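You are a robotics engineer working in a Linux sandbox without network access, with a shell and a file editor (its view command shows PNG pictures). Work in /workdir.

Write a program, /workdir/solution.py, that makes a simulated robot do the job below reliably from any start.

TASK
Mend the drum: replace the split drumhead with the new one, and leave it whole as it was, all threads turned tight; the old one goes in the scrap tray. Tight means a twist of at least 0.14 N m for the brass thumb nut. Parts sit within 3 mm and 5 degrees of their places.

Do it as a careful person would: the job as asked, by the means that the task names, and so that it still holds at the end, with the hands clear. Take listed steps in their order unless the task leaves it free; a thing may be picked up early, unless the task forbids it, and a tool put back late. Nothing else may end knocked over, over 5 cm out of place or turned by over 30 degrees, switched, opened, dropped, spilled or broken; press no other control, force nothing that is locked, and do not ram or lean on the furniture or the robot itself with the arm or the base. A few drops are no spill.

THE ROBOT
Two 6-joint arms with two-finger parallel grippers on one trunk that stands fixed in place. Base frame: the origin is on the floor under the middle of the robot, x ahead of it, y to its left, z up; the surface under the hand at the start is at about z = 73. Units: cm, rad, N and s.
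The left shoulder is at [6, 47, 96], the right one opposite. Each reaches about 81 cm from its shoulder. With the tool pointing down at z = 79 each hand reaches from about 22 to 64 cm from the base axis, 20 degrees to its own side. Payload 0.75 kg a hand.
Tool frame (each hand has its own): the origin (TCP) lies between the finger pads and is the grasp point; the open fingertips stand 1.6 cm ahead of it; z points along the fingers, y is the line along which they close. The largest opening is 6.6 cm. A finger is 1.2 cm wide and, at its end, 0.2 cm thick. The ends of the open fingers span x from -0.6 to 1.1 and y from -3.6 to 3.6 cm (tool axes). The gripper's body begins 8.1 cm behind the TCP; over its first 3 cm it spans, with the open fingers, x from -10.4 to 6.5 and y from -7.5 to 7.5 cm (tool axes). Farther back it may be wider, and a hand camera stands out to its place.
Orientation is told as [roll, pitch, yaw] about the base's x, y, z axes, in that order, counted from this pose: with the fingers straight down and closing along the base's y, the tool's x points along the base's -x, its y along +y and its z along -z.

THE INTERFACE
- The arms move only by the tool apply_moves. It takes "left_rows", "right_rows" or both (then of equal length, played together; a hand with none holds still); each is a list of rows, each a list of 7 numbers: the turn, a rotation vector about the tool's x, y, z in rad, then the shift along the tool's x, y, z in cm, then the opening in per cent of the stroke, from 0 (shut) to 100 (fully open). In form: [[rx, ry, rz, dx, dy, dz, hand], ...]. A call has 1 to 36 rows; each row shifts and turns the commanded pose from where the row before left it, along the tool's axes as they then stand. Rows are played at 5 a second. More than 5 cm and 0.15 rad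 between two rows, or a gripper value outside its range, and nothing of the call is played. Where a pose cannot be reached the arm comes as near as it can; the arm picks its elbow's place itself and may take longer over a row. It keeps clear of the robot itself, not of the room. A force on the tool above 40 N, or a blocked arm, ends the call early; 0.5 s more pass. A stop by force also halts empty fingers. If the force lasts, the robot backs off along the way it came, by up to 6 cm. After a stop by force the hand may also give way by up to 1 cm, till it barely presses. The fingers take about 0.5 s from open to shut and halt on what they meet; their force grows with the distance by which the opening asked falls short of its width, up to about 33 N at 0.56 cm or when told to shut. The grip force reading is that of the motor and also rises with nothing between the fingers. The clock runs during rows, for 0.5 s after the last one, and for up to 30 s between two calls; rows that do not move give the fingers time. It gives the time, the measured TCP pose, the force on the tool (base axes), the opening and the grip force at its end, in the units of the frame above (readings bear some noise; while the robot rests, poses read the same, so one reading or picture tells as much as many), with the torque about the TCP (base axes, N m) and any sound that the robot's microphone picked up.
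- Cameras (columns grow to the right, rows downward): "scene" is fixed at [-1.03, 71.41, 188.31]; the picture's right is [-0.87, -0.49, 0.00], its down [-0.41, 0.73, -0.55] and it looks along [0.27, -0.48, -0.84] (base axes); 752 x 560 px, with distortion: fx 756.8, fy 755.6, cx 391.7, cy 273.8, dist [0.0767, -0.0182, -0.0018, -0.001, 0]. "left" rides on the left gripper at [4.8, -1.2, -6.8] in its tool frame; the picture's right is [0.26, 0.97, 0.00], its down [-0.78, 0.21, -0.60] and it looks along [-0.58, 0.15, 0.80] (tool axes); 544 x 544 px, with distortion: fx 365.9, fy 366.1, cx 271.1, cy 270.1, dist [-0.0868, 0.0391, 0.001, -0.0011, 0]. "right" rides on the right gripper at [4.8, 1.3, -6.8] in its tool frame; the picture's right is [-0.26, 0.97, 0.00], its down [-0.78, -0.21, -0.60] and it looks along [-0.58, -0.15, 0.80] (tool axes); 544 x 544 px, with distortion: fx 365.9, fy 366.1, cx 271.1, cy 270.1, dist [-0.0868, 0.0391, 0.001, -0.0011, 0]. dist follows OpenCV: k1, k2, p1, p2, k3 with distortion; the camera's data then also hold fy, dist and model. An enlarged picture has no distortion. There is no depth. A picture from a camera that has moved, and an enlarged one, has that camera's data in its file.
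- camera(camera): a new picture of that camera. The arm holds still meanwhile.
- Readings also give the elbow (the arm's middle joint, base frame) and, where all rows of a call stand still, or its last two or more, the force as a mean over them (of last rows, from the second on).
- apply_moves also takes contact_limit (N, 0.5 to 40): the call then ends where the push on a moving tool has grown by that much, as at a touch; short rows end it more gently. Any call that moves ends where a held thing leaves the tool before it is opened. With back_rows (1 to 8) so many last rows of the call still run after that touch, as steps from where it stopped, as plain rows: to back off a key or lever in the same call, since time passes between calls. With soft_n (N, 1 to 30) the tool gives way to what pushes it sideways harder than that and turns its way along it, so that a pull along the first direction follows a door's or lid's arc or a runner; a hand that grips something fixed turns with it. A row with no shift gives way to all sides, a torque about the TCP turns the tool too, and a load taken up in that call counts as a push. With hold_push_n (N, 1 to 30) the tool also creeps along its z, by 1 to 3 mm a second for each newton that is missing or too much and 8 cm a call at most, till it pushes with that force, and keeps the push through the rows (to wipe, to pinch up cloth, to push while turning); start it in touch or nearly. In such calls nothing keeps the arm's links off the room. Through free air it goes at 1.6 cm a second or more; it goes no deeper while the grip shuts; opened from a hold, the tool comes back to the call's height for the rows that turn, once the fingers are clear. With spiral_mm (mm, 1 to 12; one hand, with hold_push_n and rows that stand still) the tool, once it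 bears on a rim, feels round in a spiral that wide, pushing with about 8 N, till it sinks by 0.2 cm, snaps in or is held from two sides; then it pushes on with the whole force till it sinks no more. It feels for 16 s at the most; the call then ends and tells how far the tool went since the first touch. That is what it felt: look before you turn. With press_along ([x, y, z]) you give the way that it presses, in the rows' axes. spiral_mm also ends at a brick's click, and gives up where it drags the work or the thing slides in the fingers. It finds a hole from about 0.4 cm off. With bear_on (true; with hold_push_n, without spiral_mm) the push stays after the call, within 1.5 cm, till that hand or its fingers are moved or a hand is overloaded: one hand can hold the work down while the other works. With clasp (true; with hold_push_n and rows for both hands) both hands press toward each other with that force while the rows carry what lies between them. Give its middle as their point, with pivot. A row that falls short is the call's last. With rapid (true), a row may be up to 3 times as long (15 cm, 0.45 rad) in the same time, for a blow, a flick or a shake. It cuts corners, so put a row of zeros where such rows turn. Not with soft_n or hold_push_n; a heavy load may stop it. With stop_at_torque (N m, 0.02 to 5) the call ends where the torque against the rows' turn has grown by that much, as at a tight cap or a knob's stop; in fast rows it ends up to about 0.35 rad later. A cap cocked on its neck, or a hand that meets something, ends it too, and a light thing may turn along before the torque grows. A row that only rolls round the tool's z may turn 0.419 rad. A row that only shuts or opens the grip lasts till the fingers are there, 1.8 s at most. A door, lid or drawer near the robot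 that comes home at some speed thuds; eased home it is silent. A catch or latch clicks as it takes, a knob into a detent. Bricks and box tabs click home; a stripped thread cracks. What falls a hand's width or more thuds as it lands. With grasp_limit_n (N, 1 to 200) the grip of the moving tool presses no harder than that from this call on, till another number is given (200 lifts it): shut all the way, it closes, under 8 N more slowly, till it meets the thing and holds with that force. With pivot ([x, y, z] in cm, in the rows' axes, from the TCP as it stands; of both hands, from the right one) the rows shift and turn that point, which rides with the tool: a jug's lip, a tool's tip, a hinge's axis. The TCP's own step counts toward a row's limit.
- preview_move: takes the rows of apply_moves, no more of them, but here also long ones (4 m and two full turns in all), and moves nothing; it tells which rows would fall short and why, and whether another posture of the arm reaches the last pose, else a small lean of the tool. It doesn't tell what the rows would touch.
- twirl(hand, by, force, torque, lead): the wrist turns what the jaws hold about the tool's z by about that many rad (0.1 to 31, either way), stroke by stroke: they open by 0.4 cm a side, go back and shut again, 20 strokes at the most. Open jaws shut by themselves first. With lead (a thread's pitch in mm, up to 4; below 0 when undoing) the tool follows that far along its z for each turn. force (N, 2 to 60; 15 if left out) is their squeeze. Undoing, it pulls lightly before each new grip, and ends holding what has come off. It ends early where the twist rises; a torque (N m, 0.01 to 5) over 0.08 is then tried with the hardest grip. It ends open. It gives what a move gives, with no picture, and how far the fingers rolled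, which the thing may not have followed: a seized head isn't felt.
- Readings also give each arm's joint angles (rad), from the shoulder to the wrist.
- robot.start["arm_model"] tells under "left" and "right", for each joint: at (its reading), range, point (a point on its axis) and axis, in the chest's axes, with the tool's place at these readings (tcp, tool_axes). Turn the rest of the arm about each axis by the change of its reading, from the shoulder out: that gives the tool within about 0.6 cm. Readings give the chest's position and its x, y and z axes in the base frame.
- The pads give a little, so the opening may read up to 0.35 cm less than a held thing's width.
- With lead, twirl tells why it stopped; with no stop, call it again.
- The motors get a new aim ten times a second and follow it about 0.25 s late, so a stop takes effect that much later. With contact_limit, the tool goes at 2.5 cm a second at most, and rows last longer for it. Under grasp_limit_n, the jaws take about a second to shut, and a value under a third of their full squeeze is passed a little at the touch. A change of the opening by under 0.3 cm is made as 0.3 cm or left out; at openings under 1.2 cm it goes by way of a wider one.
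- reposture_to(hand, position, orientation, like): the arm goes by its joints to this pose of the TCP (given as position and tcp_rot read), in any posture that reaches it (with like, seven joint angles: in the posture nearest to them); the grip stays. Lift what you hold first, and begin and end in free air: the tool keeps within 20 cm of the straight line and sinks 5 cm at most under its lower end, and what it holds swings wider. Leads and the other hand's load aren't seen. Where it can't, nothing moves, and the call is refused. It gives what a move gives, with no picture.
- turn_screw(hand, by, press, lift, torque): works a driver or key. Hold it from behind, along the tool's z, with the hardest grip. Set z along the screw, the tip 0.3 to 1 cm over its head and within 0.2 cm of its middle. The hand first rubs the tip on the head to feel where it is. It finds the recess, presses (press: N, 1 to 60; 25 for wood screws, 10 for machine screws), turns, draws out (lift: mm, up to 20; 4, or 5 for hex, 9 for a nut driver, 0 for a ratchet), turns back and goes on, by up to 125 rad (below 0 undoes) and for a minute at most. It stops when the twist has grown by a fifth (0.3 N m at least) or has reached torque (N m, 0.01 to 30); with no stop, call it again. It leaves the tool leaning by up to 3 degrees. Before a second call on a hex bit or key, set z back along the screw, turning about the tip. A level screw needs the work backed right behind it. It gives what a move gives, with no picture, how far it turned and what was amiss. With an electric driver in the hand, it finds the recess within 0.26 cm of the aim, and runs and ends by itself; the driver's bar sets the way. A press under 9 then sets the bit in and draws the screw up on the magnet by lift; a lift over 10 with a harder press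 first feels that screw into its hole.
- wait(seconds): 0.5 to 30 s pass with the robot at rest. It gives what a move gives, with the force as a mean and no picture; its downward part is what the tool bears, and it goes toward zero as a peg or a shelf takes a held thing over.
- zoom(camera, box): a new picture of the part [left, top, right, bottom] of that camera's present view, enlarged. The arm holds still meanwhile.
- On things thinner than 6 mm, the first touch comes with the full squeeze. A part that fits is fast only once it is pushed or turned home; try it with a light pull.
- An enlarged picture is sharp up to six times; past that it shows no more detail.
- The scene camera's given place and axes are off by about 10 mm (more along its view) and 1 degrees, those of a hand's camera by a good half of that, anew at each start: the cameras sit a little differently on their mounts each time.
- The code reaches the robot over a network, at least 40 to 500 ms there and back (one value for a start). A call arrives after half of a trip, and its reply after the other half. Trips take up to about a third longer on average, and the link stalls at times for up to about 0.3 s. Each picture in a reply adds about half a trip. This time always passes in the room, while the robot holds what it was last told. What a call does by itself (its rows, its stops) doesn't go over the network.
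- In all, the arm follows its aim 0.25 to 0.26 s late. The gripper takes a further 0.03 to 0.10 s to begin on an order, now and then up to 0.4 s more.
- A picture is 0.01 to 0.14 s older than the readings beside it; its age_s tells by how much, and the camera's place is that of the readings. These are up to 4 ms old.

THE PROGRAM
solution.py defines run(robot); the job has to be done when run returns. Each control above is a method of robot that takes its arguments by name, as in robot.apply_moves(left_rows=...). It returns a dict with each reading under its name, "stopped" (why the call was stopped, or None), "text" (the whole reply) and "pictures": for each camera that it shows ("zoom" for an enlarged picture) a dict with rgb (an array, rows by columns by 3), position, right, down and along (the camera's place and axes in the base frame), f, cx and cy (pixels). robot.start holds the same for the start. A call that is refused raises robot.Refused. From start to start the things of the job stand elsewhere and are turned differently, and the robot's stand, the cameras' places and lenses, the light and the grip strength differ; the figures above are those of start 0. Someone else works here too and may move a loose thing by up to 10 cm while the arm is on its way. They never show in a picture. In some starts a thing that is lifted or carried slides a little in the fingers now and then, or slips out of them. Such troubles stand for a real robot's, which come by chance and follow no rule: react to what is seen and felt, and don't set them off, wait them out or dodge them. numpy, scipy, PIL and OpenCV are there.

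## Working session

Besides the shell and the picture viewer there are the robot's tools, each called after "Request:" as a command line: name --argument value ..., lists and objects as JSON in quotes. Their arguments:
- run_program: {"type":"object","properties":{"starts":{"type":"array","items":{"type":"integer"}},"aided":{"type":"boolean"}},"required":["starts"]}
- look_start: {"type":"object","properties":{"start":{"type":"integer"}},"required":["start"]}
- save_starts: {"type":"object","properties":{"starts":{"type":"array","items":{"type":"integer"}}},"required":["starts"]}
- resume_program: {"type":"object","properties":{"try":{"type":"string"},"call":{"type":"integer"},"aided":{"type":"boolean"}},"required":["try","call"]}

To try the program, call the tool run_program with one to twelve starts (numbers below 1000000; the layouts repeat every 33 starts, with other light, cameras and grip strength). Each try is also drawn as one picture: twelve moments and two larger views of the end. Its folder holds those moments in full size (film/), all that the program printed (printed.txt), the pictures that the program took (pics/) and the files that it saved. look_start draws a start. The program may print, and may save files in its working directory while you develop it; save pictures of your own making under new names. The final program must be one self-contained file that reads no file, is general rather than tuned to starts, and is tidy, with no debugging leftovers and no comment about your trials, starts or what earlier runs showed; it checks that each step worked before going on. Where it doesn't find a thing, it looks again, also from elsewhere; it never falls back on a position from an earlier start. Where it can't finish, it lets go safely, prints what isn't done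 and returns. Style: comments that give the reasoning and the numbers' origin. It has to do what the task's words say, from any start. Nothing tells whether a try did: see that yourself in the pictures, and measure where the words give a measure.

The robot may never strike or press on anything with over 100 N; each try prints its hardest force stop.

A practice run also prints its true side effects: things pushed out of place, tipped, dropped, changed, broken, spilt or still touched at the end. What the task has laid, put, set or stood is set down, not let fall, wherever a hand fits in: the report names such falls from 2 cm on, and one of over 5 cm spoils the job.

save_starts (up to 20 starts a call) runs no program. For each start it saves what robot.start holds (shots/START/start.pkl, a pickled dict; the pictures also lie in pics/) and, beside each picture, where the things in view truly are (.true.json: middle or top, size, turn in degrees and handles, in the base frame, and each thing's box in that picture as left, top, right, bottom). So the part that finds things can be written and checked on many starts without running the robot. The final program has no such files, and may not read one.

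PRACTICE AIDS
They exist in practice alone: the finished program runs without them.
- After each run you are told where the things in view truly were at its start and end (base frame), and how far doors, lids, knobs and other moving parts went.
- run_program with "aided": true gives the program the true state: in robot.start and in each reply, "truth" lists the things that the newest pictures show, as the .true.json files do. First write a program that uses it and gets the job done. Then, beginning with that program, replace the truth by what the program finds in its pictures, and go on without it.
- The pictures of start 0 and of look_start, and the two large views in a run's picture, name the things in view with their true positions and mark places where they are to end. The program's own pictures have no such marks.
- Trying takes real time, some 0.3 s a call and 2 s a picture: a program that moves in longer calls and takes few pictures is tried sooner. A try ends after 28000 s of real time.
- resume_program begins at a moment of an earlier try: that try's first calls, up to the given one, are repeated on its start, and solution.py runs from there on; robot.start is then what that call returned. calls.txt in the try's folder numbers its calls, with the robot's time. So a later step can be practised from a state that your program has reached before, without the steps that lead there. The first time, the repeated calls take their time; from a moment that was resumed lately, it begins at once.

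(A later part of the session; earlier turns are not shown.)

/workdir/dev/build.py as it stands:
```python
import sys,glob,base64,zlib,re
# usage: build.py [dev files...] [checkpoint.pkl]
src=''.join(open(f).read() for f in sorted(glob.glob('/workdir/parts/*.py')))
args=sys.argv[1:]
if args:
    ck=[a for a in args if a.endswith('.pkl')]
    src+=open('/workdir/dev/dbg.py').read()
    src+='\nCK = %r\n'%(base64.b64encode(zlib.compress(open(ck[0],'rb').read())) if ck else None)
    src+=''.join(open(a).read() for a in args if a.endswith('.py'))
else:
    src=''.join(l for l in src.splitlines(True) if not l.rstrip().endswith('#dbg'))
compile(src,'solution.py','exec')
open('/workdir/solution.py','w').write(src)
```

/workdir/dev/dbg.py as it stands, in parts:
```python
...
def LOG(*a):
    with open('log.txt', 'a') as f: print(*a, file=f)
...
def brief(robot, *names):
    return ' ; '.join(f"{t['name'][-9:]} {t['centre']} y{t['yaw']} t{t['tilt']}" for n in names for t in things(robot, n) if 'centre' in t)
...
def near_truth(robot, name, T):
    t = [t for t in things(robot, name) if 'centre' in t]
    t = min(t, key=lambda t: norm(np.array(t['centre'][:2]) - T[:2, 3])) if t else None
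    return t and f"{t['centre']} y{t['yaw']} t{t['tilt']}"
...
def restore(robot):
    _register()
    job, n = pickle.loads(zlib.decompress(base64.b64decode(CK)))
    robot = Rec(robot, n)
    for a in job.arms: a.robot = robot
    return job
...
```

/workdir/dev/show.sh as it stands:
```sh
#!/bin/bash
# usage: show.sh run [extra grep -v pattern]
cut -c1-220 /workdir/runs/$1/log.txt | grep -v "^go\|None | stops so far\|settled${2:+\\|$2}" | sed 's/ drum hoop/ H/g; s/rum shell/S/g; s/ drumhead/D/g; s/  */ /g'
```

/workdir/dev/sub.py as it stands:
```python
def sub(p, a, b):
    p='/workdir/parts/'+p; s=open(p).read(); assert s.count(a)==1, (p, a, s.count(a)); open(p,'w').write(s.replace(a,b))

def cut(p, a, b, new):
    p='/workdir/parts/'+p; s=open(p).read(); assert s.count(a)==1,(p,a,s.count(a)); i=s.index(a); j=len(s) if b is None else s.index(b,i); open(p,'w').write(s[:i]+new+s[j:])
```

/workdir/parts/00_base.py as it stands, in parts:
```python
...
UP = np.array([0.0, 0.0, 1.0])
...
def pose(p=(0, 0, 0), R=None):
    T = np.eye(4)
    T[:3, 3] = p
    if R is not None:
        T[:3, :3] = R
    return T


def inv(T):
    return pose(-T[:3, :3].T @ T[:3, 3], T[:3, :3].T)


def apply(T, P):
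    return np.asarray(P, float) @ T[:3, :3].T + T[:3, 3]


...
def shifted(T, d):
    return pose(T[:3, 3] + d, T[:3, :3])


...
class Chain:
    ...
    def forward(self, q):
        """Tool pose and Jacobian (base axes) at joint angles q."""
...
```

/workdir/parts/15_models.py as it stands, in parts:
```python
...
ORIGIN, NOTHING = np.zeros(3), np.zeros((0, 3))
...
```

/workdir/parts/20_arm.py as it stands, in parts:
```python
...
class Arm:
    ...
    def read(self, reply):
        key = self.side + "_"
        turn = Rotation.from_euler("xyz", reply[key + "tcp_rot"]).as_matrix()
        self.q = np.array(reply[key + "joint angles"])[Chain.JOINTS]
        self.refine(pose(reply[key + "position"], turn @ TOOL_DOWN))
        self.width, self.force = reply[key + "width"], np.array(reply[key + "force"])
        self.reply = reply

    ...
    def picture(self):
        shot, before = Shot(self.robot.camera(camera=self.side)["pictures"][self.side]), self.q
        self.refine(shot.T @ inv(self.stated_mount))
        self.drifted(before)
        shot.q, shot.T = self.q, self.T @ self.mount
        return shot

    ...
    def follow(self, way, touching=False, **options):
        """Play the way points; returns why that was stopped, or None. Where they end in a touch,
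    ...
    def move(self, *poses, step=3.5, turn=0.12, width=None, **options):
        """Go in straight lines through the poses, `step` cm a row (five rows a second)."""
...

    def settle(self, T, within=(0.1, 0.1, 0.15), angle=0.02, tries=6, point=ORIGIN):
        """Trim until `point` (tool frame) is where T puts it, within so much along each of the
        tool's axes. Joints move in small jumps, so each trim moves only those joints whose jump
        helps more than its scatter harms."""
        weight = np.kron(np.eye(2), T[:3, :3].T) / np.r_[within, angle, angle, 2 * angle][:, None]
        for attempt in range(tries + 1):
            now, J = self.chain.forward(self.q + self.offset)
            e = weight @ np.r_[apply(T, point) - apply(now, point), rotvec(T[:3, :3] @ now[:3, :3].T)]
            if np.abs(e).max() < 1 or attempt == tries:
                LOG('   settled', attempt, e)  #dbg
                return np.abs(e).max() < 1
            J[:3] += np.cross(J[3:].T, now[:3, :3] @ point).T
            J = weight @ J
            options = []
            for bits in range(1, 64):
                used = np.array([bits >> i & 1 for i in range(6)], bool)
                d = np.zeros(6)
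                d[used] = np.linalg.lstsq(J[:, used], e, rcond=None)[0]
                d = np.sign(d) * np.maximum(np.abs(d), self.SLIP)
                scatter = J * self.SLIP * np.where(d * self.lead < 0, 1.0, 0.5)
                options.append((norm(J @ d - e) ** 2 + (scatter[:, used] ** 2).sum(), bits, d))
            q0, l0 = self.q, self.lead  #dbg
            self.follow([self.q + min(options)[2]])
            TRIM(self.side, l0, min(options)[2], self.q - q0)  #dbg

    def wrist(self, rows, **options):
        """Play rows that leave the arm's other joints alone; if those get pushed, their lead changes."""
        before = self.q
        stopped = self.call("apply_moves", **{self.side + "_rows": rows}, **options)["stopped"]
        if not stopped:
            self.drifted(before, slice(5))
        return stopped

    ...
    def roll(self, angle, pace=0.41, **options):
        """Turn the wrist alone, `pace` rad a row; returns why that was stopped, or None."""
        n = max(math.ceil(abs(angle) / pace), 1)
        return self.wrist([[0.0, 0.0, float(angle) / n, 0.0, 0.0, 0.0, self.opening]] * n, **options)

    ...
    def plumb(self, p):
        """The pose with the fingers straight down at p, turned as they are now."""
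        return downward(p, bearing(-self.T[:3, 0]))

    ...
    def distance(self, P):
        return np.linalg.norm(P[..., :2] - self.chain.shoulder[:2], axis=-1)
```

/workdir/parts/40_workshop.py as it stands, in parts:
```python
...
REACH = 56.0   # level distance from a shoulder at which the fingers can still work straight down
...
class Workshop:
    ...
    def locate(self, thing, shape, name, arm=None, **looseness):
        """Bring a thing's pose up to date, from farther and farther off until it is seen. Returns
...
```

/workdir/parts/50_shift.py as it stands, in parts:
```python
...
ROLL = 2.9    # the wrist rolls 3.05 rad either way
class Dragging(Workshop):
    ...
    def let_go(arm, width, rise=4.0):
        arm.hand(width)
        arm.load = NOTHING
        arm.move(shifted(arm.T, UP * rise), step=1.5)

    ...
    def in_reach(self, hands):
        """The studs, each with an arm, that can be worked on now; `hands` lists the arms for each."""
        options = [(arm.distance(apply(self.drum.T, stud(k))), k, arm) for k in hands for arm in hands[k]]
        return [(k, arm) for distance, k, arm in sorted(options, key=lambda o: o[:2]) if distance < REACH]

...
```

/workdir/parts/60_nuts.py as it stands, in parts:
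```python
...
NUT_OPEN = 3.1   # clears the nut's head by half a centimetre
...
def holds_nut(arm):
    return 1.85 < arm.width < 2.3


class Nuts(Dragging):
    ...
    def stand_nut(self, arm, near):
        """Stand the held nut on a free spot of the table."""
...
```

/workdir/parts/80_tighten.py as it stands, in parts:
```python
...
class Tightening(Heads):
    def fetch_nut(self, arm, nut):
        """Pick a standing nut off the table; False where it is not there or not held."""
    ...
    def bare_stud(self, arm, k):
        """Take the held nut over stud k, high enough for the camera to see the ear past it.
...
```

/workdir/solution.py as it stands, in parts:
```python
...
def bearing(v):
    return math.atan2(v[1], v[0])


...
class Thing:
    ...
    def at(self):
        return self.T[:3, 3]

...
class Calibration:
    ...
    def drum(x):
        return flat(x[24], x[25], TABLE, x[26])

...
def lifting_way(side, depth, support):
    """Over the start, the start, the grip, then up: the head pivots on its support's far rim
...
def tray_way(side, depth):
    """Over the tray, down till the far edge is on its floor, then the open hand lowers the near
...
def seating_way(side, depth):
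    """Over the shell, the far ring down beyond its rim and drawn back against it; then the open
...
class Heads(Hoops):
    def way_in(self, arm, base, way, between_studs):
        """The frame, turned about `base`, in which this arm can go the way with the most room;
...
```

```bash
cd /workdir && cat > /tmp/ed.py <<'EOF'
exec(open('/workdir/dev/sub.py').read())
f='/workdir/parts/20_arm.py'
sub(f, '''    def settle(self, T, within=(0.1, 0.1, 0.15), angle=0.02, tries=6, point=ORIGIN):
        """Trim until `point` (tool frame) is where T puts it, within so much along each of the
        tool's axes. Joints move in small jumps, so each trim moves only those joints whose jump
        helps more than its scatter harms."""
        weight = np.kron(np.eye(2), T[:3, :3].T) / np.r_[within, angle, angle, 2 * angle][:, None]
''', '''    def settle(self, T, within=(0.1, 0.1, 0.15), angle=0.02, tries=6, point=ORIGIN, onward=None):
        """Trim until `point` (tool frame) is where T puts it, within so much along each of the
        tool's axes, or along `onward` instead of z. Joints move in small jumps, so each trim moves
        only those joints whose jump helps more than its scatter harms."""
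        axes = T[:3, :3] if onward is None else np.c_[T[:3, :2], onward]
        weight = np.kron(np.eye(2), np.linalg.inv(axes)) / np.r_[within, angle, angle, 2 * angle][:, None]
''')
sub(f, '''    def wrist(self, rows, **options):''', '''    def sinking(self, point):
        """How the joints and `point` (tool frame) move per cm that the shoulder alone lowers it."""
        T, J = self.chain.forward(self.q + self.offset)
        v = J[:3, 1] + np.cross(J[3:, 1], T[:3, :3] @ point)
        return np.eye(6)[1] / -v[2], v / -v[2]

    def sink(self, by, step=0.15):
        """Go down with the shoulder alone: where several joints start together, each breaks loose
        at its own moment and the tool strays by millimetres."""
        d, n = self.sinking(ORIGIN)[0] * by, math.ceil(abs(by) / step)
        return self.follow([self.q + d * (i + 1) / n for i in range(n)], touching=by > 0)

    def wrist(self, rows, **options):''')
EOF
python3 /tmp/ed.py
cat > dev/e30.py <<'EOF'
def run(robot):
    job = restore(robot); robot = job.arms[0].robot
    rng = np.random.default_rng(robot.n)
    job.locate(job.drum, job.drum_shape, 'drum')
    hands = {k: [a for a in job.arms if a.distance(nut.at) < REACH] for k, nut in job.parked.items()}
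    opts = job.in_reach(hands)
    LOG(opts)
    for arm in job.arms:
        ks = [k for k, a in job.in_reach({k: [arm] for k in range(6)})]
        mine = [k for k, n in job.parked.items() if arm.distance(n.at) < REACH]
        if not ks or not mine: continue
        if not job.fetch_nut(arm, job.parked[mine[0]]):
            LOG('no fetch'); job.let_go(arm, NUT_OPEN); continue
        for i in range(16):
            k = ks[i // 4 % len(ks)]
            ear = job.bare_stud(arm, k)
            if ear is None:
                if not holds_nut(arm): break
                job.locate(job.drum, job.drum_shape, 'drum', arm); continue
            aside = np.r_[rng.uniform(-0.2, 0.2, 2), 0]
            G = arm.plumb(ear[:3, 3]) @ pose(aside - arm.nut)
            onward = arm.sinking(arm.nut)[1]
            top = shifted(G, UP * 1.0)
            arm.move(shifted(top, -onward * 1.3), step=1.0)
            arm.move(shifted(top, -onward * 0.6), step=0.3)
            onward = arm.sinking(arm.nut)[1]
            ok = arm.settle(shifted(top, -onward * 0.45), (0.06, 0.06, 0.2), point=arm.nut, onward=onward)
            def off():
                return apply(inv(arm.plumb(ear[:3, 3])), apply(arm.T, arm.nut))
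            def axis():
                return apply(inv(G @ pose(arm.nut - aside)), apply(arm.T, arm.nut * [0, 0, 1]))
            p = apply(arm.T, arm.nut); h = p[2] - ear[2, 3]
            land = apply(inv(arm.plumb(ear[:3, 3])), p + onward * (h - 1.0))
            arm.sink(h - 0.5)
            o1 = off(); a1 = axis(); f1 = arm.force[2]
            res = [o1[2]]
            if o1[2] < -0.9:
                for to in (-ROLL, -0.2, ROLL):
                    arm.roll(to - arm.rolled, pace=0.25); res.append(axis()[2])
                a2 = axis()
                arm.roll(-ROLL - 0.1 - arm.rolled)
            else: a2 = a1
            arm.picture()
            LOG('TRY', arm.side, k, ok, 'aim', aside[:2], 'land', land[:2], 'at', o1[:2], 'axis', a1[:2], a2[:2], 'z', np.array(res), 'nut', arm.nut, round(f1, 1), near_truth(robot, 'nut', arm.T), brief(robot, 'shell')[9:])
            arm.move(shifted(arm.T, UP * 2), step=0.4)
        if holds_nut(arm):
            job.parked[mine[0]] = job.stand_nut(arm, arm.T[:3, 3])
EOF
python3 dev/build.py dev/e30.py runs/048_start12/ck0503.pkl
```

```text
Traceback (most recent call last):
  File "/tmp/ed.py", line 3, in <module>
    sub(f, '''    def settle(self, T, within=(0.1, 0.1, 0.15), angle=0.02, tries=6, point=ORIGIN):
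    ~~~^^^^^^^^^^^^^^^^^^^^^^^^^^^^^^^^^^^^^^^^^^^^^^^^^^^^^^^^^^^^^^^^^^^^^^^^^^^^^^^^^^^^^^^^^^^
  File "<string>", line 2, in sub
FileNotFoundError: [Errno 2] No such file or directory: '/workdir/parts//workdir/parts/20_arm.py'
```

Request:
resume_program --try "048_start12" --call 503 --aided true

```text
start 12: the program crashed; ended at 1147 s after 25 calls; force stops 0; side effects: drum nut is still touched; picture: runs/049_start12/film.png
truly, at the start (base frame, cm): blue drum shell middle [42.6, -2.3, 76.2], turned -99.0 degrees; drum hoop middle [42.6, -2.3, 79.0], turned -99.0 degrees; new drumhead middle [40.1, -32.0, 77.5], turned -53.0 degrees; brass thumb nut middle [46.3, -12.0, 79.5], turned -99.0 degrees; brass thumb nut middle [52.8, -4.0, 79.5], turned -99.0 degrees; brass thumb nut middle [49.1, 5.7, 79.5], turned -99.0 degrees; brass thumb nut middle [38.9, 7.4, 79.5], turned -99.0 degrees; brass thumb nut middle [32.3, -0.7, 79.5], turned -99.0 degrees; brass thumb nut middle [36.0, -10.4, 79.5], turned -99.0 degrees; split drumhead middle [42.6, -2.3, 78.0], turned -99.0 degrees; scrap tray middle [46.7, 29.1, 74.4], turned -109.0 degrees
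truly, at the end (base frame, cm): blue drum shell middle [43.1, -1.7, 76.2], turned -1.0 degrees; drum hoop middle [43.1, -1.8, 78.9], turned -1.0 degrees; new drumhead middle [43.1, -1.7, 78.0], turned 0.0 degrees; brass thumb nut middle [53.6, -22.5, 74.2], turned 0.0 degrees; brass thumb nut middle [31.2, 31.0, 74.2], turned 92.0 degrees; brass thumb nut middle [35.5, 17.4, 74.2], turned 63.0 degrees; brass thumb nut middle [31.9, 16.3, 74.1], turned 51.0 degrees; brass thumb nut middle [47.5, -20.7, 74.2], turned 6.0 degrees; brass thumb nut middle [33.5, -6.6, 83.6], turned 28.0 degrees; split drumhead middle [48.3, 30.4, 74.1], turned 133.0 degrees; drum scrap top [46.7, 29.1, 73.4], turned -109.0 degrees; round wooden rest middle [40.1, -32.0, 75.5], turned -53.0 degrees; scrap tray middle [46.7, 29.1, 74.4], turned -109.0 degrees; drum leaflet middle [75.6, -11.1, 86.3], turned -89.0 degrees
Traceback (most recent call last):
  File "solution.py", line 2269, in run
    onward = arm.sinking(arm.nut)[1]
             ^^^^^^^^^^^
AttributeError: 'Arm' object has no attribute 'sinking'
```

```bash
cd /workdir && cat dev/sub.py; sed -i "s#f='/workdir/parts/20_arm.py'#f='20_arm.py'#" /tmp/ed.py && python3 /tmp/ed.py && python3 dev/build.py dev/e30.py runs/048_start12/ck0503.pkl && grep -c "def sinking" solution.py
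```

```text
def sub(p, a, b):
    p='/workdir/parts/'+p; s=open(p).read(); assert s.count(a)==1, (p, a, s.count(a)); open(p,'w').write(s.replace(a,b))

def cut(p, a, b, new):
    p='/workdir/parts/'+p; s=open(p).read(); assert s.count(a)==1,(p,a,s.count(a)); i=s.index(a); j=len(s) if b is None else s.index(b,i); open(p,'w').write(s[:i]+new+s[j:])
1
```

Request:
resume_program --try "048_start12" --call 503 --aided true

```text
start 12: the program ran to its end; ended at 1495 s after 193 calls; force stops 0; side effects: drum nut is still touched; picture: runs/050_start12/film.png
truly, at the start (base frame, cm): blue drum shell middle [42.6, -2.3, 76.2], turned -99.0 degrees; drum hoop middle [42.6, -2.3, 79.0], turned -99.0 degrees; new drumhead middle [40.1, -32.0, 77.5], turned -53.0 degrees; brass thumb nut middle [46.3, -12.0, 79.5], turned -99.0 degrees; brass thumb nut middle [52.8, -4.0, 79.5], turned -99.0 degrees; brass thumb nut middle [49.1, 5.7, 79.5], turned -99.0 degrees; brass thumb nut middle [38.9, 7.4, 79.5], turned -99.0 degrees; brass thumb nut middle [32.3, -0.7, 79.5], turned -99.0 degrees; brass thumb nut middle [36.0, -10.4, 79.5], turned -99.0 degrees; split drumhead middle [42.6, -2.3, 78.0], turned -99.0 degrees; scrap tray middle [46.7, 29.1, 74.4], turned -109.0 degrees
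truly, at the end (base frame, cm): blue drum shell middle [39.7, 0.0, 76.2], turned 51.0 degrees; drum hoop middle [39.7, -0.1, 78.9], turned 51.0 degrees; new drumhead middle [39.6, -0.1, 78.0], turned 51.0 degrees; brass thumb nut middle [53.6, -22.5, 74.2], turned 0.0 degrees; brass thumb nut middle [31.2, 31.0, 74.2], turned 92.0 degrees; brass thumb nut middle [35.5, 17.4, 74.2], turned 63.0 degrees; brass thumb nut middle [31.6, 6.6, 80.1], turned -38.0 degrees; brass thumb nut middle [47.5, -20.7, 74.2], turned 6.0 degrees; brass thumb nut middle [30.1, -3.1, 85.2], turned 16.0 degrees; split drumhead middle [48.3, 30.4, 74.1], turned 133.0 degrees; drum scrap top [46.7, 29.1, 73.4], turned -109.0 degrees; round wooden rest middle [40.1, -32.0, 75.5], turned -53.0 degrees; scrap tray middle [46.7, 29.1, 74.4], turned -109.0 degrees
```

```bash
cd /workdir && dev/show.sh 050_start12 | grep "TRY\|call\|no fetch" | cut -c1-230; grep "TRY" runs/050_start12/log.txt | sed 's/.*\] \(-\?[0-9.]* \[[0-9]\)/\1/' | cut -c1-100
```

```text
TRY left 1 True aim [-0.035 -0.101] land [ 0.024 -0.059] at [-0.076 -0.013] axis [-0.286 -0.024] [-0.286 -0.024] z [-0.665] nut [0.209 0.014 2.376] 7.3 [34.2, 3.8, 80.1] y52.0 t0 [43.1, -1.6, 76.2] y-1.0 t0
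TRY left 1 True aim [0.082 0.006] land [0.09 0.042] at [0.022 0.115] axis [-0.156 0.102] [-0.156 0.102] z [-0.571] nut [0.178 0.013 2.416] 5.2 [34.1, 3.9, 80.1] y51.0 t0 [43.0, -1.5, 76.2] y-2.0 t0
TRY left 1 True aim [ 0.16 -0.139] land [ 0.147 -0.166] at [ 0.15 -0.302] axis [-0.091 -0.292] [ 0.341 -0.158] z [-1.177 -1.148 -1.147 -1.146] nut [ 0.243 -0.011 2.325] 5.6 [34.9, 3.9, 80.5] y132.0 t1 [42.9, -1.5, 76
TRY left 1 True aim [ 0.13 -0.054] land [ 0.177 -0.004] at [ 0.211 -0.179] axis [-0.032 -0.169] [0.113 0.003] z [-1.113 -1.103 -1.092 -0.578] nut [ 0.243 -0.011 2.325] 10.1 [34.1, 3.7, 80.1] y131.0 t1 [43.0, -1.6, 76.
 call 571 apply_moves | stopped in row 14 (left hand): the held thing left the tool; the commanded pose is now the measured one | stopped in row 14 (left hand): the held thing left the tool; the commanded pose is now t
TRY left 0 True aim [0.197 0.048] land [0.217 0.008] at [0.22 0.119] axis [0.015 0.14 ] [-0.323 -0.135] z [-1.031 -1.019 -1.002 -1.011] nut [ 0.204 -0.021 2.225] 7.5 [41.5, 7.1, 80.1] y-68.0 t0 [45.3, -2.6, 76.2] y21.
TRY right 2 True aim [-0.052 0.057] land [-0.025 0.074] at [-0.034 0.188] axis [-0.228 0.169] [0.301 0.344] z [-0.991 -0.534 -0.433 -0.376] nut [0.194 0.018 2.319] 8.9 [39.1, -10.8, 80.1] y84.0 t0 [40.3, -0.5, 76.2]
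TRY right 2 True aim [ 0.192 -0.169] land [ 0.187 -0.155] at [ 0.2 -0.168] axis [-0.074 -0.196] [0.033 0.018] z [-1.04 -1.011 -0.59 -0.357] nut [0.272 0.029 2.158] 11.0 [30.7, -4.2, 79.9] y97.0 t16 [40.8, -0.1, 76.2
TRY right 3 False aim [-0.073 0.047] land [-0.146 -0.003] at [-0.009 -0.036] axis [-0.281 -0.07 ] [0.017 0.02 ] z [-1.01 -0.924 -0.935 -0.636] nut [0.272 0.029 2.158] 5.9 [40.3, -10.0, 80.2] y86.0 t13 [40.6, 0.1, 76.2
TRY right 3 True aim [-0.048 0.154] land [-0.049 0.186] at [-0.102 0.181] axis [-0.376 0.148] [-0.076 0.481] z [-0.937 -0.58 -0.408 -0.334] nut [0.272 0.029 2.158] 7.4 [39.0, -10.2, 80.1] y85.0 t1 [40.6, 0.0, 76.2
TRY right 3 True aim [0.037 0.021] land [0.029 0.027] at [ 0.009 -0.015] axis [-0.227 -0.067] [-0.004 0.148] z [-1.029 -1.014 -0.972 -0.526] nut [0.236 0.051 1.993] 8.7 [39.2, -10.0, 80.1] y85.0 t1 [40.7, 0.3, 76.2] y5
TRY right 3 True aim [-0.051 -0.049] land [ 0.006 -0.003] at [-0.024 0.175] axis [-0.238 0.168] [-0.238 0.168] z [-0.608] nut [0.214 0.007 1.912] 7.6 [39.2, -10.0, 80.1] y4.0 t0 [40.7, 0.3, 76.2] y52.0 t0
TRY right 2 True aim [-0.138 0.139] land [-0.091 0.129] at [-0.211 0.142] axis [-0.423 0.108] [-0.489 0.408] z [-1.068 -1.057 -0.609 -0.577] nut [0.212 0.034 1.956] 7.4 [30.6, -3.6, 80.1] y97.0 t3 [40.4, -0.1, 76.2
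TRY right 2 True aim [-0.146 0.051] land [-0.153 0.041] at [-0.15 0.014] axis [-0.476 -0.021] [0.086 0.169] z [-1.254 -0.952 -0.992 -0.817] nut [0.327 0.031 1.701] 13.6 [29.7, -3.0, 80.6] y99.0 t2 [39.7, 0.0, 76.2] 
7.3 [34.2, 3.8, 80.1] y52.0 t0  [43.1, -1.6, 76.2] y-1.0 t0
5.2 [34.1, 3.9, 80.1] y51.0 t0  [43.0, -1.5, 76.2] y-2.0 t0
5.6 [34.9, 3.9, 80.5] y132.0 t1  [42.9, -1.5, 76.2] y-2.0 t0
10.1 [34.1, 3.7, 80.1] y131.0 t1  [43.0, -1.6, 76.2] y-1.0 t0
7.5 [41.5, 7.1, 80.1] y-68.0 t0  [45.3, -2.6, 76.2] y21.0 t0
8.9 [39.1, -10.8, 80.1] y84.0 t0  [40.3, -0.5, 76.2] y53.0 t0
11.0 [30.7, -4.2, 79.9] y97.0 t16  [40.8, -0.1, 76.2] y55.0 t0
5.9 [40.3, -10.0, 80.2] y86.0 t13  [40.6, 0.1, 76.2] y52.0 t0
7.4 [39.0, -10.2, 80.1] y85.0 t1  [40.6, 0.0, 76.2] y51.0 t0
8.7 [39.2, -10.0, 80.1] y85.0 t1  [40.7, 0.3, 76.2] y51.0 t0
7.6 [39.2, -10.0, 80.1] y4.0 t0  [40.7, 0.3, 76.2] y52.0 t0
7.4 [30.6, -3.6, 80.1] y97.0 t3  [40.4, -0.1, 76.2] y49.0 t0
13.6 [29.7, -3.0, 80.6] y99.0 t2  [39.7, 0.0, 76.2] y51.0 t0
```

```bash
cd /workdir && dev/show.sh 048_start3 "close\|held" | grep -n "break" | cut -c1-130; dev/show.sh 048_start3 | grep -m1 -B6 -A22 "break 0\.[23]" | cut -c1-170
```

```text
20: break 0.0 [-0.08, -0.01, -0.07] S [44.0, -7.5, 76.2] y-86.0 t0
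32: break 0.008 [0.02, -0.16, -0.12] S [43.9, -7.7, 76.2] y-86.0 t0
44: break 0.004 [0.11, -0.14, -0.18] S [43.8, -7.4, 76.2] y-84.0 t0
56: break 0.004 [0.14, -0.01, -0.06] S [42.9, -8.4, 76.2] y-77.0 t0
76: break 0.229 [0.17, 0.16, -0.1] S [42.3, -2.1, 76.2] y8.0 t0
77: break 0.369 [0.28, 0.19, -0.1] S [42.6, -1.0, 76.3] y16.0 t1
82: break -0.001 [-0.24, -0.11, -0.05] S [42.8, 0.0, 76.2] y22.0 t0
shift [-0.033 0.446 0. 0. 0. -0.007] S [41.2, -4.3, 76.2] y-5.0 t0
#### nut 1 left 542.5
[58] close 0.92 296 [-0.049 0.161 0.131 -0. 0.002 -0.004]
[59] close 0.77 206 [-0.138 -0.206 0.021 0.002 -0.001 0. ]
 nut 1 0.92 109 lift 0.026 in tool [0.696 0.006 2.529] [32.7, 1.8, 79.5] y-5.0 t0 [41.2, -4.3, 76.2] y-5.0 t0
[60] close 0.77 168 [ 2.22 -0.978 0.081 0.003 0. 0.229]
 break 0.229 [0.17, 0.16, -0.1] S [42.3, -2.1, 76.2] y8.0 t0
[61] close 0.69 167 [ 3.492 -1.229 0.228 0.005 -0.001 0.369]
 break 0.369 [0.28, 0.19, -0.1] S [42.6, -1.0, 76.3] y16.0 t1
[62] close 0.61 174 [ 4.345 -1.288 0.056 0.001 0. 0.47 ]
!! unscrew failed 2.04
#### nut 1 left 571.0
[63] close 0.56 322 [ 2.871 -0.8 -0.084 0.002 -0.004 0.303]
[64] locate drum 0.87 324 [ 4.524 -1.203 -0.028 -0.006 0.01 0.469]
[65] close 0.86 297 [ 0.026 0.178 0.119 -0.001 0.004 0. ]
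[66] close 0.76 198 [-0.214 -0.132 0.026 0.002 0.001 0.001]
 nut 1 0.88 108 lift 0.048 in tool [0.465 0.054 2.8 ] [32.5, 1.5, 79.5] y35.0 t0 [42.8, 0.0, 76.2] y22.0 t0
[67] close 0.79 174 [ 0.017 -0.073 0.043 0.002 0.001 -0.001]
 break -0.001 [-0.24, -0.11, -0.05] S [42.8, 0.0, 76.2] y22.0 t0
[68] close 0.87 194 [-0.005 0.043 -0.018 0.001 0.002 0.008]
 nut 1 0.93 108 lift 0.156 in tool [-0.042 0.083 2.878] [32.6, 1.4, 79.6] y5.0 t0 [42.9, 0.0, 76.2] y22.0 t0
[69] close 0.84 196 [ 0.009 -0.012 -0.02 0.001 0.003 -0.003]
 nut 1 0.92 108 lift 0.265 in tool [ 0.166 -0.004 2.796] [32.6, 1.5, 79.7] y-24.0 t0 [42.9, 0.0, 76.2] y22.0 t0
[70] close 0.86 198 [-0.013 0.12 -0.032 0. 0.003 0.004]
 nut 1 0.94 108 lift 0.371 in tool [0.016 0.003 2.898] [32.5, 1.4, 79.8] y-54.0 t0 [42.8, 0.0, 76.2] y22.0 t0
[71] close 0.92 178 [ 0.021 -0.055 -0.068 -0. 0.004 -0. ]
 nut 1 0.94 109 lift 0.465 in tool [-0.038 0.016 2.067] [32.5, 1.4, 79.9] y-86.0 t0 [42.8, 0.0, 76.2] y22.0 t0
[72] close 0.89 190 [ 0.052 -0.018 -0.059 -0.001 0.003 -0.008]
 nut 1 0.93 104 lift 0.565 in tool [0.018 0.141 2.276] [32.5, 1.6, 80.0] y-115.0 t0 [42.8, 0.0, 76.2] y22.0 t0
```

```bash
cd /workdir && for s in 2 4 7 9 10 12; do echo "-- $s"; dev/show.sh 048_start$s | grep -A8 "^old head" | grep -v "close" | cut -c1-200; done; echo; dev/show.sh 048_start8 | grep -A9 "## lift the hoop" | cut -c1-220
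```

```text
-- 2
old head left -1 -1.5945767489139073 -1.4541407486547713
edge 2.15 [ 0.018 -0.098 0.112 -0.004 -0.007 0.004] D [37.1, -44.5, 77.5] y-104.0 t0 ; D [41.9, -21.7, 78.0] y-102.0 t0 ; S [41.9, -21.7, 76.2] y-102.0 t0
raised 1.39 [ 0.282 0.098 0.126 -0.004 0.005 0.005] D [37.1, -44.5, 77.5] y-104.0 t0 ; D [41.8, -21.8, 79.5] y-101.0 t12 ; S [41.8, -21.5, 76.2] y-102.0 t0
 call 435 apply_moves | stopped in row 7 (left hand): the held thing left the tool; the commanded pose is now the measured one | stopped in row 7 (left hand): the held thing left the tool; the command
lifted 0.0 D [37.1, -44.5, 77.5] y-104.0 t0 ; D [41.8, -22.3, 78.8] y-101.0 t9 ; S [41.8, -20.3, 76.2] y-101.0 t0
-- 4
old head left 1 -2.0546128193122146 0.43505919477858135
edge 2.07 [ 0.179 0.113 0.003 -0.002 0.006 0.005] D [41.8, -38.7, 77.5] y-112.0 t0 ; D [35.1, -13.3, 78.0] y-52.0 t0 ; S [35.1, -13.3, 76.2] y-51.0 t0
raised 1.36 [-0.08 0.205 0.207 -0.002 -0.003 0.008] D [41.8, -38.7, 77.5] y-112.0 t0 ; D [34.9, -13.5, 79.6] y-50.0 t12 ; S [35.1, -13.3, 76.2] y-51.0 t0
 call 446 apply_moves | stopped in row 7 (left hand): the held thing left the tool; the commanded pose is now the measured one | stopped in row 7 (left hand): the held thing left the tool; the command
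lifted 0.0 D [41.8, -38.7, 77.5] y-112.0 t0 ; D [34.7, -13.9, 78.8] y-50.0 t8 ; S [35.3, -12.6, 76.2] y-51.0 t0
-- 7
old head left 1 -1.9016409450177558 0.5199676400751161
edge 2.07 [ 0.068 0.1 0.01 0.002 -0.006 0.002] D [44.8, -36.9, 77.5] y-97.0 t0 ; D [40.1, -11.2, 78.0] y-115.0 t0 ; S [40.2, -11.2, 76.2] y-115.0 t0
raised 1.39 [-0.155 -0.046 0.175 0.005 0. -0.001] D [44.8, -36.9, 77.5] y-97.0 t0 ; D [40.1, -11.3, 79.5] y-113.0 t12 ; S [40.2, -11.1, 76.2] y-114.0 t0
 call 436 apply_moves | stopped in row 7 (left hand): the held thing left the tool; the commanded pose is now the measured one | stopped in row 7 (left hand): the held thing left the tool; the command
lifted 0.0 D [44.8, -36.9, 77.5] y-97.0 t0 ; D [39.8, -12.0, 78.8] y-113.0 t8 ; S [40.3, -10.5, 76.2] y-114.0 t0 ; oden rest [44.8, -36.9, 75.5] y-97.0 t0
-- 9
old head left 1 -2.1136748101950413 0.5200195463343201
edge 2.08 [ 0.026 0.09 -0.039 -0.003 0. 0.008] D [39.4, -34.8, 77.5] y-59.0 t0 ; D [38.7, -5.1, 78.1] y166.0 t0 ; S [38.6, -5.0, 76.2] y167.0 t0
raised 1.38 [ 0.039 -0.031 0.175 0.001 -0.006 0. ] D [39.4, -34.8, 77.5] y-59.0 t0 ; D [38.6, -5.3, 79.5] y166.0 t12 ; S [38.6, -5.0, 76.2] y167.0 t0
 call 428 apply_moves | stopped in row 6 (left hand): the held thing left the tool; the commanded pose is now the measured one | stopped in row 6 (left hand): the held thing left the tool; the command
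lifted 0.0 D [39.4, -34.8, 77.5] y-59.0 t0 ; D [37.8, -6.0, 78.8] y166.0 t8 ; S [38.8, -4.5, 76.2] y166.0 t0
-- 10
old head left -1 -1.3752418229747887 -1.5839968334982726
edge 2.18 [ 0.122 -0.209 0.087 0.009 -0.002 0. ] D [40.2, -39.5, 77.5] y-81.0 t0 ; D [41.5, -19.8, 78.0] y-67.0 t0 ; S [41.6, -19.8, 76.2] y-67.0 t0
raised 1.41 [ 0.187 0.01 0.189 -0.008 0.008 0.001] D [40.2, -39.5, 77.5] y-81.0 t0 ; D [41.5, -19.8, 79.4] y-67.0 t11 ; S [41.5, -19.6, 76.2] y-67.0 t0
lifted 1.1 D [40.2, -39.5, 77.5] y-81.0 t0 ; D [41.5, -19.2, 82.4] y-66.0 t24 ; S [41.3, -18.9, 76.2] y-67.0 t0
in tray 0.61 D [38.5, 8.7, 77.7] y-92.0 t26
lower [ 0.151 -0.081 -0.043 0.002 -0.002 0.003] D [38.7, 8.7, 74.1] y-93.0 t0 ; crap tray [40.0, 11.4, 74.4] y-66.0 t0
lower [-0.13 -0.059 0.103 0.004 -0.001 0.002] D [38.7, 8.7, 74.1] y-93.0 t0 ; crap tray [40.0, 11.4, 74.4] y-66.0 t0
lower [ 0.192 0.07 0.091 -0.004 0.006 -0.001] D [38.7, 8.7, 74.1] y-93.0 t0 ; crap tray [40.0, 11.4, 74.4] y-66.0 t0
-- 12
old head left 1 -1.8901678524296832 0.4390328864307572
edge 2.17 [-0.043 -0.045 0.045 -0.003 -0.006 0.012] D [40.1, -32.0, 77.5] y-53.0 t0 ; D [42.6, -1.1, 78.0] y0.0 t0 ; S [42.6, -1.1, 76.2] y0.0 t0
raised 1.39 [-0.104 0.073 0.07 0.01 -0.002 -0.005] D [40.1, -32.0, 77.5] y-53.0 t0 ; D [42.6, -1.3, 79.6] y0.0 t13 ; S [42.6, -1.1, 76.2] y0.0 t0
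lifted 1.34 D [40.1, -32.0, 77.5] y-53.0 t0 ; D [42.7, -1.0, 83.6] y0.0 t16 ; S [42.6, -0.9, 76.2] y0.0 t0 ; oden rest [40.1, -32.0, 75.5] y-53.0 t0
in tray 1.35 D [48.6, 30.4, 77.8] y131.0 t27
lower [-0.052 0.051 -0.044 -0.003 -0.002 -0.015] D [48.5, 30.3, 76.3] y133.0 t15 ; crap tray [46.7, 29.1, 74.4] y-109.0 t0
lower [ 0.025 -0.049 0.002 0.001 0.003 -0.002] D [48.2, 30.2, 75.0] y133.0 t6 ; crap tray [46.7, 29.1, 74.4] y-109.0 t0
lower [ 0.116 -0.048 0.05 0. 0.002 -0.002] D [48.3, 30.4, 74.1] y133.0 t0 ; crap tray [46.7, 29.1, 74.4] y-109.0 t0

######## lift the hoop off 748.6
[84] locate drum 0.91 266 [ 0.027 0.006 -0.085 0.002 -0.004 -0.006]
[85] close 0.92 144 [-0.158 0.104 -0.006 0.001 0.001 0. ]
wall right 0.17 [ 0.058 0.052 0.027 -0.001 0.003 0.017]
 call 402 apply_moves | stopped in row 7 (right hand): the held thing left the tool; the commanded pose is now the measured one | stopped in row 7 (right hand): the held thing left the tool; the commanded pose is now t
lifted 0.0 [ 55. -68. 68.] H [36.1, -17.7, 78.9] y-47.0 t0 ; S [36.0, -17.7, 76.2] y-48.0 t0
laid 0.0 [ 54.759 -68.104 67.538] H [36.1, -17.7, 78.9] y-47.0 t0 ; S [36.0, -17.7, 76.2] y-48.0 t0
== checkpoint 409 t 780.0 STEP lift the hoop off
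######## lay the split head in the scrap tray 780.0
[86] locate tray 1.0 103 [-0.137 -0.081 -0.042 0.003 0. 0.001]
```

```bash
cd /workdir && for s in 0 1 2 3 4 5 6 7 8 9 10 12; do dev/show.sh 048_start$s | grep -A5 "## lift the hoop" | grep "wall\|lifted" | cut -c1-130 | tr '\n' ' '; echo; done; grep -n "^ *\(399\|400\|401\|402\|403\)\b" runs/048_start8/calls.txt | cut -c1-400; dev/show.sh 048_start8 | grep -B12 "## lift the hoop" | cut -c1-160; ls runs/048_start8 | grep "k08[3-6].*jpg"
```

```text
wall left 0.18 [-0.169 0.075 0.06 -0.002 -0.006 -0.024] lifted 0.24 [47. 58. 68.] H [47.7, 8.7, 82.6] y-74.0 t9 ; S [47.9, 8.7, 77.2] y-74.0 t8 
wall right 0.18 [ 0.091 -0.01 0.007 -0.004 0.004 -0.008] lifted 0.18 [ 47. -59. 68.] H [40.4, -7.4, 83.8] y-130.0 t1 ; S [40.2, -7.3, 76.2] y-129.0 t0 
wall right 0.17 [-0.006 -0.115 -0.033 0.003 0.006 0.017] lifted 0.17 [ 49. -63. 68.] H [41.6, -21.7, 83.9] y-101.0 t2 ; S [41.9, -21.7, 76.2] y-102.0 t0 
wall left 0.18 [-0.159 0.166 0.066 0.005 -0.004 -0.022] lifted 0.18 [56. 53. 68.] H [36.4, 6.3, 83.4] y-13.0 t2 ; S [36.8, 7.2, 78.2] y-13.0 t17 
wall right 0.18 [ 0.011 -0.044 0.158 -0.001 0.002 0.013] lifted 0.18 [ 48. -60. 68.] H [34.9, -13.3, 84.2] y-50.0 t2 ; S [35.1, -13.3, 76.2] y-51.0 t0 

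wall right 0.18 [-0.159 -0.076 0.011 -0.003 -0.008 -0.013] lifted 0.18 [ 47. -60. 68.] H [31.8, -20.3, 84.2] y-80.0 t1 ; S [31.4, -21.4, 78.2] y-78.0 t17 
wall right 0.18 [-0.126 -0.13 0.07 -0.001 -0.006 0.016] lifted 0.18 [ 47. -59. 68.] H [40.0, -11.2, 83.8] y-114.0 t2 ; S [40.2, -11.2, 76.2] y-115.0 t0 
wall right 0.17 [ 0.058 0.052 0.027 -0.001 0.003 0.017] lifted 0.0 [ 55. -68. 68.] H [36.1, -17.7, 78.9] y-47.0 t0 ; S [36.0, -17.7, 76.2] y-48.0 t0 
wall right 0.19 [-0.04 -0.032 0.131 -0.002 0.001 -0.013] lifted 0.19 [ 47. -59. 68.] H [38.6, -5.1, 83.7] y166.0 t2 ; S [38.6, -5.0, 76.2] y167.0 t0 
wall right 0.18 [-0.091 0.031 0.116 -0.006 -0.001 -0.013] lifted 0.18 [ 47. -61. 68.] H [41.6, -19.8, 84.0] y-68.0 t1 ; S [41.5, -19.6, 76.2] y-67.0 t0 
wall right 0.18 [ 0.057 0.071 0.083 0.003 -0.006 -0.008] lifted 0.18 [ 47. -59. 68.] H [42.6, -1.3, 83.5] y-1.0 t2 ; S [42.6, -1.1, 76.2] y0.0 t0 
399:399 757.8 s camera
400:400 759.8 s apply_moves
401:401 760.9 s apply_moves
402:402 763.5 s apply_moves
403:403 765.1 s apply_moves
[77] held 0.77 108 [0.101 0. 2.544] -> [-0.085 -0.007 2.672]
[78] close 0.58 96 [-0.265 -0.079 0.132 0.001 0.003 0.047]
[79] close 0.75 291 [ 0.58 0.003 0.01 0.003 -0.004 -0.003]
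 nut 0 0.94 109 lift 0.63 in tool [0.143 0.048 3.372] [44.3, -10.9, 80.0] y136.0 t0 [36.2, -17.5, 76.2] y-51.0 t0
[80] held 0.92 108 [ 0.047 -0. 2.33 ] -> [ 0.092 -0.001 2.214]
[81] close 0.94 94 [-0.078 -0.235 0.108 0.001 -0.002 0.042]
[82] held 0.93 108 [ 0.092 -0.001 2.214] -> [0.084 0.001 2.22 ]
stand [ 44. -58. 73.] [ 44.082 -58.102 72.994]
[83] close 0.9 108 [ 0.145 -0.077 0.016 -0. 0.001 -0. ]
stood [ 44.067 -57.939 73. ] [45.0, -57.5, 74.2] y19.0 t0
== checkpoint 395 t 748.6 nut 0 off
== checkpoint 395 t 748.6 STEP take the nuts off
######## lift the hoop off 748.6
k083_close.jpg
k084_drum.jpg
k085_close.jpg
k086_tray.jpg
```

```bash
cd /workdir && python3 -c "
import cv2,numpy as np
a=[cv2.imread('runs/048_start8/k08%s.jpg'%n) for n in ('4_drum','5_close')]
cv2.imwrite('/tmp/v.png',np.hstack(a))"; sed -n '396,406p' runs/048_start8/calls.txt; grep -i "slip\|slid" runs/048_start8/printed.txt | head -3; ls runs/048_start8 | grep -v "^k\|^ck"; tail -3 runs/048_start8/printed.txt | cut -c1-300
```

```text
396 754.5 s apply_moves
397 754.8 s camera
398 757.6 s apply_moves
399 757.8 s camera
400 759.8 s apply_moves
401 760.9 s apply_moves
402 763.5 s apply_moves
403 765.1 s apply_moves
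404 773.2 s apply_moves
405 774.3 s apply_moves
406 775.9 s apply_moves
calls.txt
film
film.png
log.txt
pics
printed.txt
solution.py
trim.txt
Stopped: the left hand cannot reach [38.3 -9.8 81.8]. Not done: lay the split head in the scrap tray; seat the new head; put the hoop back; put the nuts back; tighten the nuts; put the drum back in its place; clear the hands.
```

View /tmp/v.png

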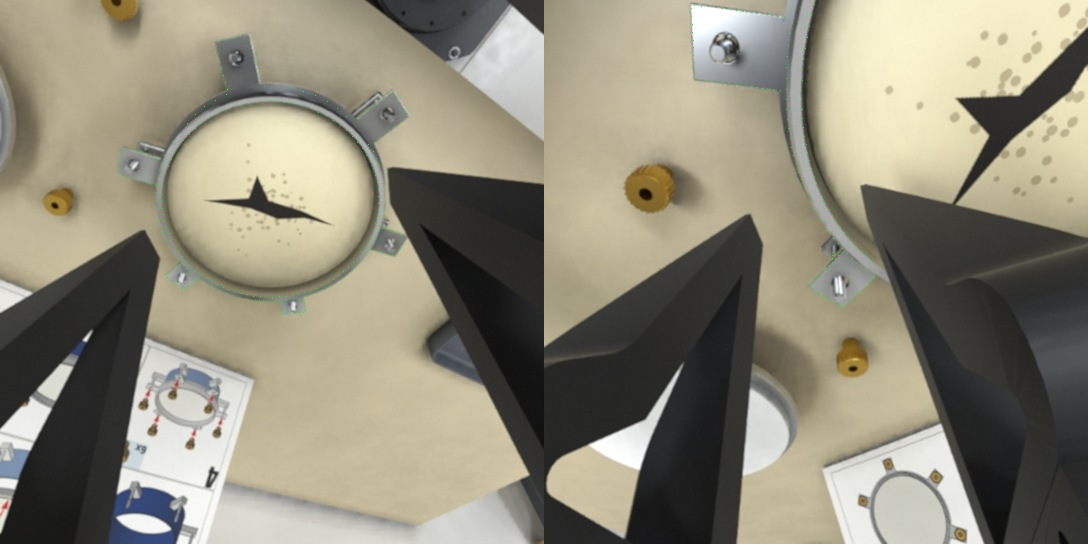

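```bash
cd /workdir && for d in runs/0*; do n=$(grep -c "left the tool" $d/log.txt 2>/dev/null); [ "${n:-0}" -gt 0 ] && echo -n "$(basename $d):$n "; done; echo; dev/show.sh 048_start6 | grep -B7 -A1 "stood.*t[5-9][0-9]" | cut -c1-170; echo; dev/show.sh 020_start24 | grep -B7 -A1 "stood.*t[5-9][0-9]" | cut -c1-170; echo; dev/show.sh 048_start12 | tail -8 | cut -c1-170; grep -h "^stand" runs/048*/log.txt | tr -d '[]' | awk '{printf "%.2f ", $7}'
```

```text
013_start3:2 017_start3:6 019_start24:1 034_start11:2 036_start11:1 045_start11:1 047_start11:1 048_start12:1 048_start2:1 048_start4:1 048_start7:1 048_start8:1 048_start9:1 049_start12:1 050_start12:1 
[61] close 0.83 368 [ 0.019 -0.015 0.097 -0.002 -0.006 -0.003]
 nut 0 0.94 109 lift 0.583 in tool [ 0.074 -0.013 2.489] [42.8, -17.1, 80.0] y102.0 t0 [32.7, -19.7, 76.2] y-76.0 t0
[62] held 0.93 108 [ 0.077 -0. 2.489] -> [ 0.029 -0.001 2.504]
[63] close 0.75 97 [-0.044 0.059 -0.018 -0.001 0.001 0.006]
[64] held 0.94 108 [ 0.029 -0.001 2.504] -> [0.029 0.002 2.491]
stand [ 58. -42. 73.] [ 58.477 -41.903 72.986]
[65] close 0.56 106 [-0.902 0.969 -0.016 0. -0. 0. ]
stood [ 58.477 -41.903 73. ] [58.6, -43.3, 74.0] y-2.0 t71
== checkpoint 316 t 632.7 nut 0 off

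 nut 1 0.92 88 lift 0.621 in tool [ 0.007 -0.034 2.379] [52.2, 18.0, 80.0] y92.0 t0 [49.0, 8.2, 76.2] y-78.0 t0
stroke 6 2.06 445.1
[36] held 0.92 48 [-0.174 -0.041 0.205 -0. 0.028 -0. ]
[37] close 0.69 88 [ 0.437 -0.281 -0.006 -0. 0. 0.052]
[38] held 0.81 47 [-0.152 -0.094 0.501 0.002 -0.067 -0. ]
stand [35. 12. 73.] [35.114 12.07 72.981]
[39] close 0.19 88 [-0.781 0.598 -0.009 0. 0. 0. ]
stood [35.114 12.07 73. ] [32.6, 14.1, 74.1] y-145.0 t90
== checkpoint 218 t 460.4 nut 1 off

== checkpoint 503 t 1103.1 STEP put the hoop back
######## put the nuts back 1103.1
[99] locate drum 0.85 247 [-0.031 0.014 -0.073 0. -0.006 -0.001]
#### nut on 0 left 1105.1
[100] close 0.92 109 [ 0.033 -0.234 -0.115 0. -0.001 -0. ]
[101] close 0.93 109 [-0.062 0.061 -0.194 0.001 -0.002 -0. ]
 call 513 apply_moves | stopped in row 3 (left hand): the held thing left the tool; the commanded pose is now the measured one | stopped in row 3 (left hand): the held th
fetched 0.0 [31.0, 31.2, 74.2] y90.0 t0
73.05 73.03 73.03 73.05 72.95 73.04 73.02 72.93 72.99 72.96 73.04 73.01 72.99 72.98 72.99 73.00 72.98 72.94 73.00 72.93 72.98 72.99 72.86 72.96 72.91 73.05 72.95 72.95 72.96 72.97 73.06 72.89 73.03 73.08 72.96 73.04 73.01 73.05 72.84 73.05 72.94 73.05 73.00 72.99 73.03 73.03 73.01 72.93 72.91 73.05 72.98 72.96 72.98 72.94 73.04 72.94 72.99 73.02 73.03 73.00 73.03 73.02 73.05 
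```

```bash
cd /workdir && cat dev/lib.py | head -30; cat > /tmp/t.py <<'EOF'
import sys, pickle, types
src=open('/workdir/solution.py').read()
src=src[:src.index("CK = ")] if "CK = " in src else src
import glob
def load_job(path):
    raw=open(path,'rb').read()
    import pickletools
    name=[a for o,a,_ in pickletools.genops(raw) if isinstance(a,str)][0]
    m=types.ModuleType(name); sys.modules[name]=m; exec(src, m.__dict__); m.LOG=lambda *a: None
    return m, pickle.loads(raw)[0]
EOF
cp /tmp/t.py dev/off.py; cat > /tmp/t1.py <<'EOF'
exec(open('/workdir/dev/off.py').read())
import numpy as np
m, job = load_job('/workdir/runs/048_start1/ck0448.pkl')
print([ (t.at[:2].round(0), t.half) for t in job.bench.things])
job.new_head.half = m.REST_R
for drop in (0,1):
  if drop: job.bench.things=[t for t in job.bench.things if t.half>2]
  for arm in job.arms:
    for side in (1,-1):
        a,A=job.way_in(arm, job.new_head.T, m.lifting_way(side,1.2,m.REST_R), ())
        b,B=job.way_in(arm, job.drum.T, m.seating_way(side,1.2), m.GAP)
        print(arm.side, side, round(a,2), round(b,2), None if B is None else round(m.bearing(B[:3,0]),2))
for name,way in (('seat',m.seating_way(1,1.2)),('lift',m.lifting_way(1,.7,m.SHELL_R)),('tray',m.tray_way(1,.7))):
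  print(name)
  for T in way:
    P=m.apply(T,m.GRIPPER); i=P[:,2].argmin(); print('  ',P[i].round(1), end='')
  print()
EOF
python3 /tmp/t1.py
```

```text
import glob,sys,pickle,json
exec(''.join(open(f).read() for f in sorted(glob.glob('/workdir/parts/*.py'))))
np.set_printoptions(precision=3, suppress=True, linewidth=190)
def start(s): return pickle.load(open(f'/workdir/shots/{s}/start.pkl','rb'))
def truth(s):
    out={}
    for f in glob.glob(f'/workdir/shots/{s}/pics/*.true.json'):
        t=json.load(open(f)); t=t['things'] if isinstance(t,dict) else t
        for o in t:
            if 'centre' in o and 'nut' not in o['name']: out[o['name']]=o
    return out
def load(f):
    d,Ts=pickle.load(open(f,'rb'))
    s=Shot(dict(rgb=d['rgb'],f=1,cx=0,cy=0,right=[1,0,0],down=[0,1,0],along=[0,0,1],position=[0,0,0])); s.__dict__.update(d)
    return s,Ts
[(array([40., -7.]), 11.46), (array([ 50., -30.]), 8.37), (array([44., 23.]), 11.0), (array([ 38., -23.]), 1.09), (array([ 32., -21.]), 1.09), (array([33., 37.]), 1.09), (array([ 36., -28.]), 1.09), (array([41., 38.]), 1.09), (array([ 37., -34.]), 1.09), (array([ 47., -59.]), 11.46)]
left 1 -inf 0.27 -2.04
left -1 -inf 0.26 -2.04
right 1 1.58 -inf None
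right -1 1.65 -inf None
left 1 -inf 0.27 -2.04
left -1 -inf 0.26 -2.04
right 1 1.58 -inf None
right -1 1.65 -inf None
seat
   [-16.5  -2.4  10. ]   [-16.5  -2.4   7.5]   [-16.7  -2.4   3.5]   [-17.9  -2.4   3.5]   [-17.7  -2.4   4.5]   [-19.1  -2.4   5.8]   [-22.   -2.4   6.3]   [-22.   -2.4  13.3]
lift
   [-22.4  -2.4   9.9]   [-22.4  -2.4   3.9]   [-18.9  -2.4   3.9]   [-19.   -2.4   5.1]   [-18.9  -2.4   4.9]   [-18.3  -2.4   3.7]   [-18.3  -2.4   8.7]
tray
   [-16.4  -2.4  12.2]   [-16.4  -2.4   7. ]   [-16.4  -2.4   6.2]   [-16.7  -2.4   5.5]   [-17.2  -2.4   4.5]   [-18.8  -2.4   5.6]   [-18.8  -2.4  12.6]
```

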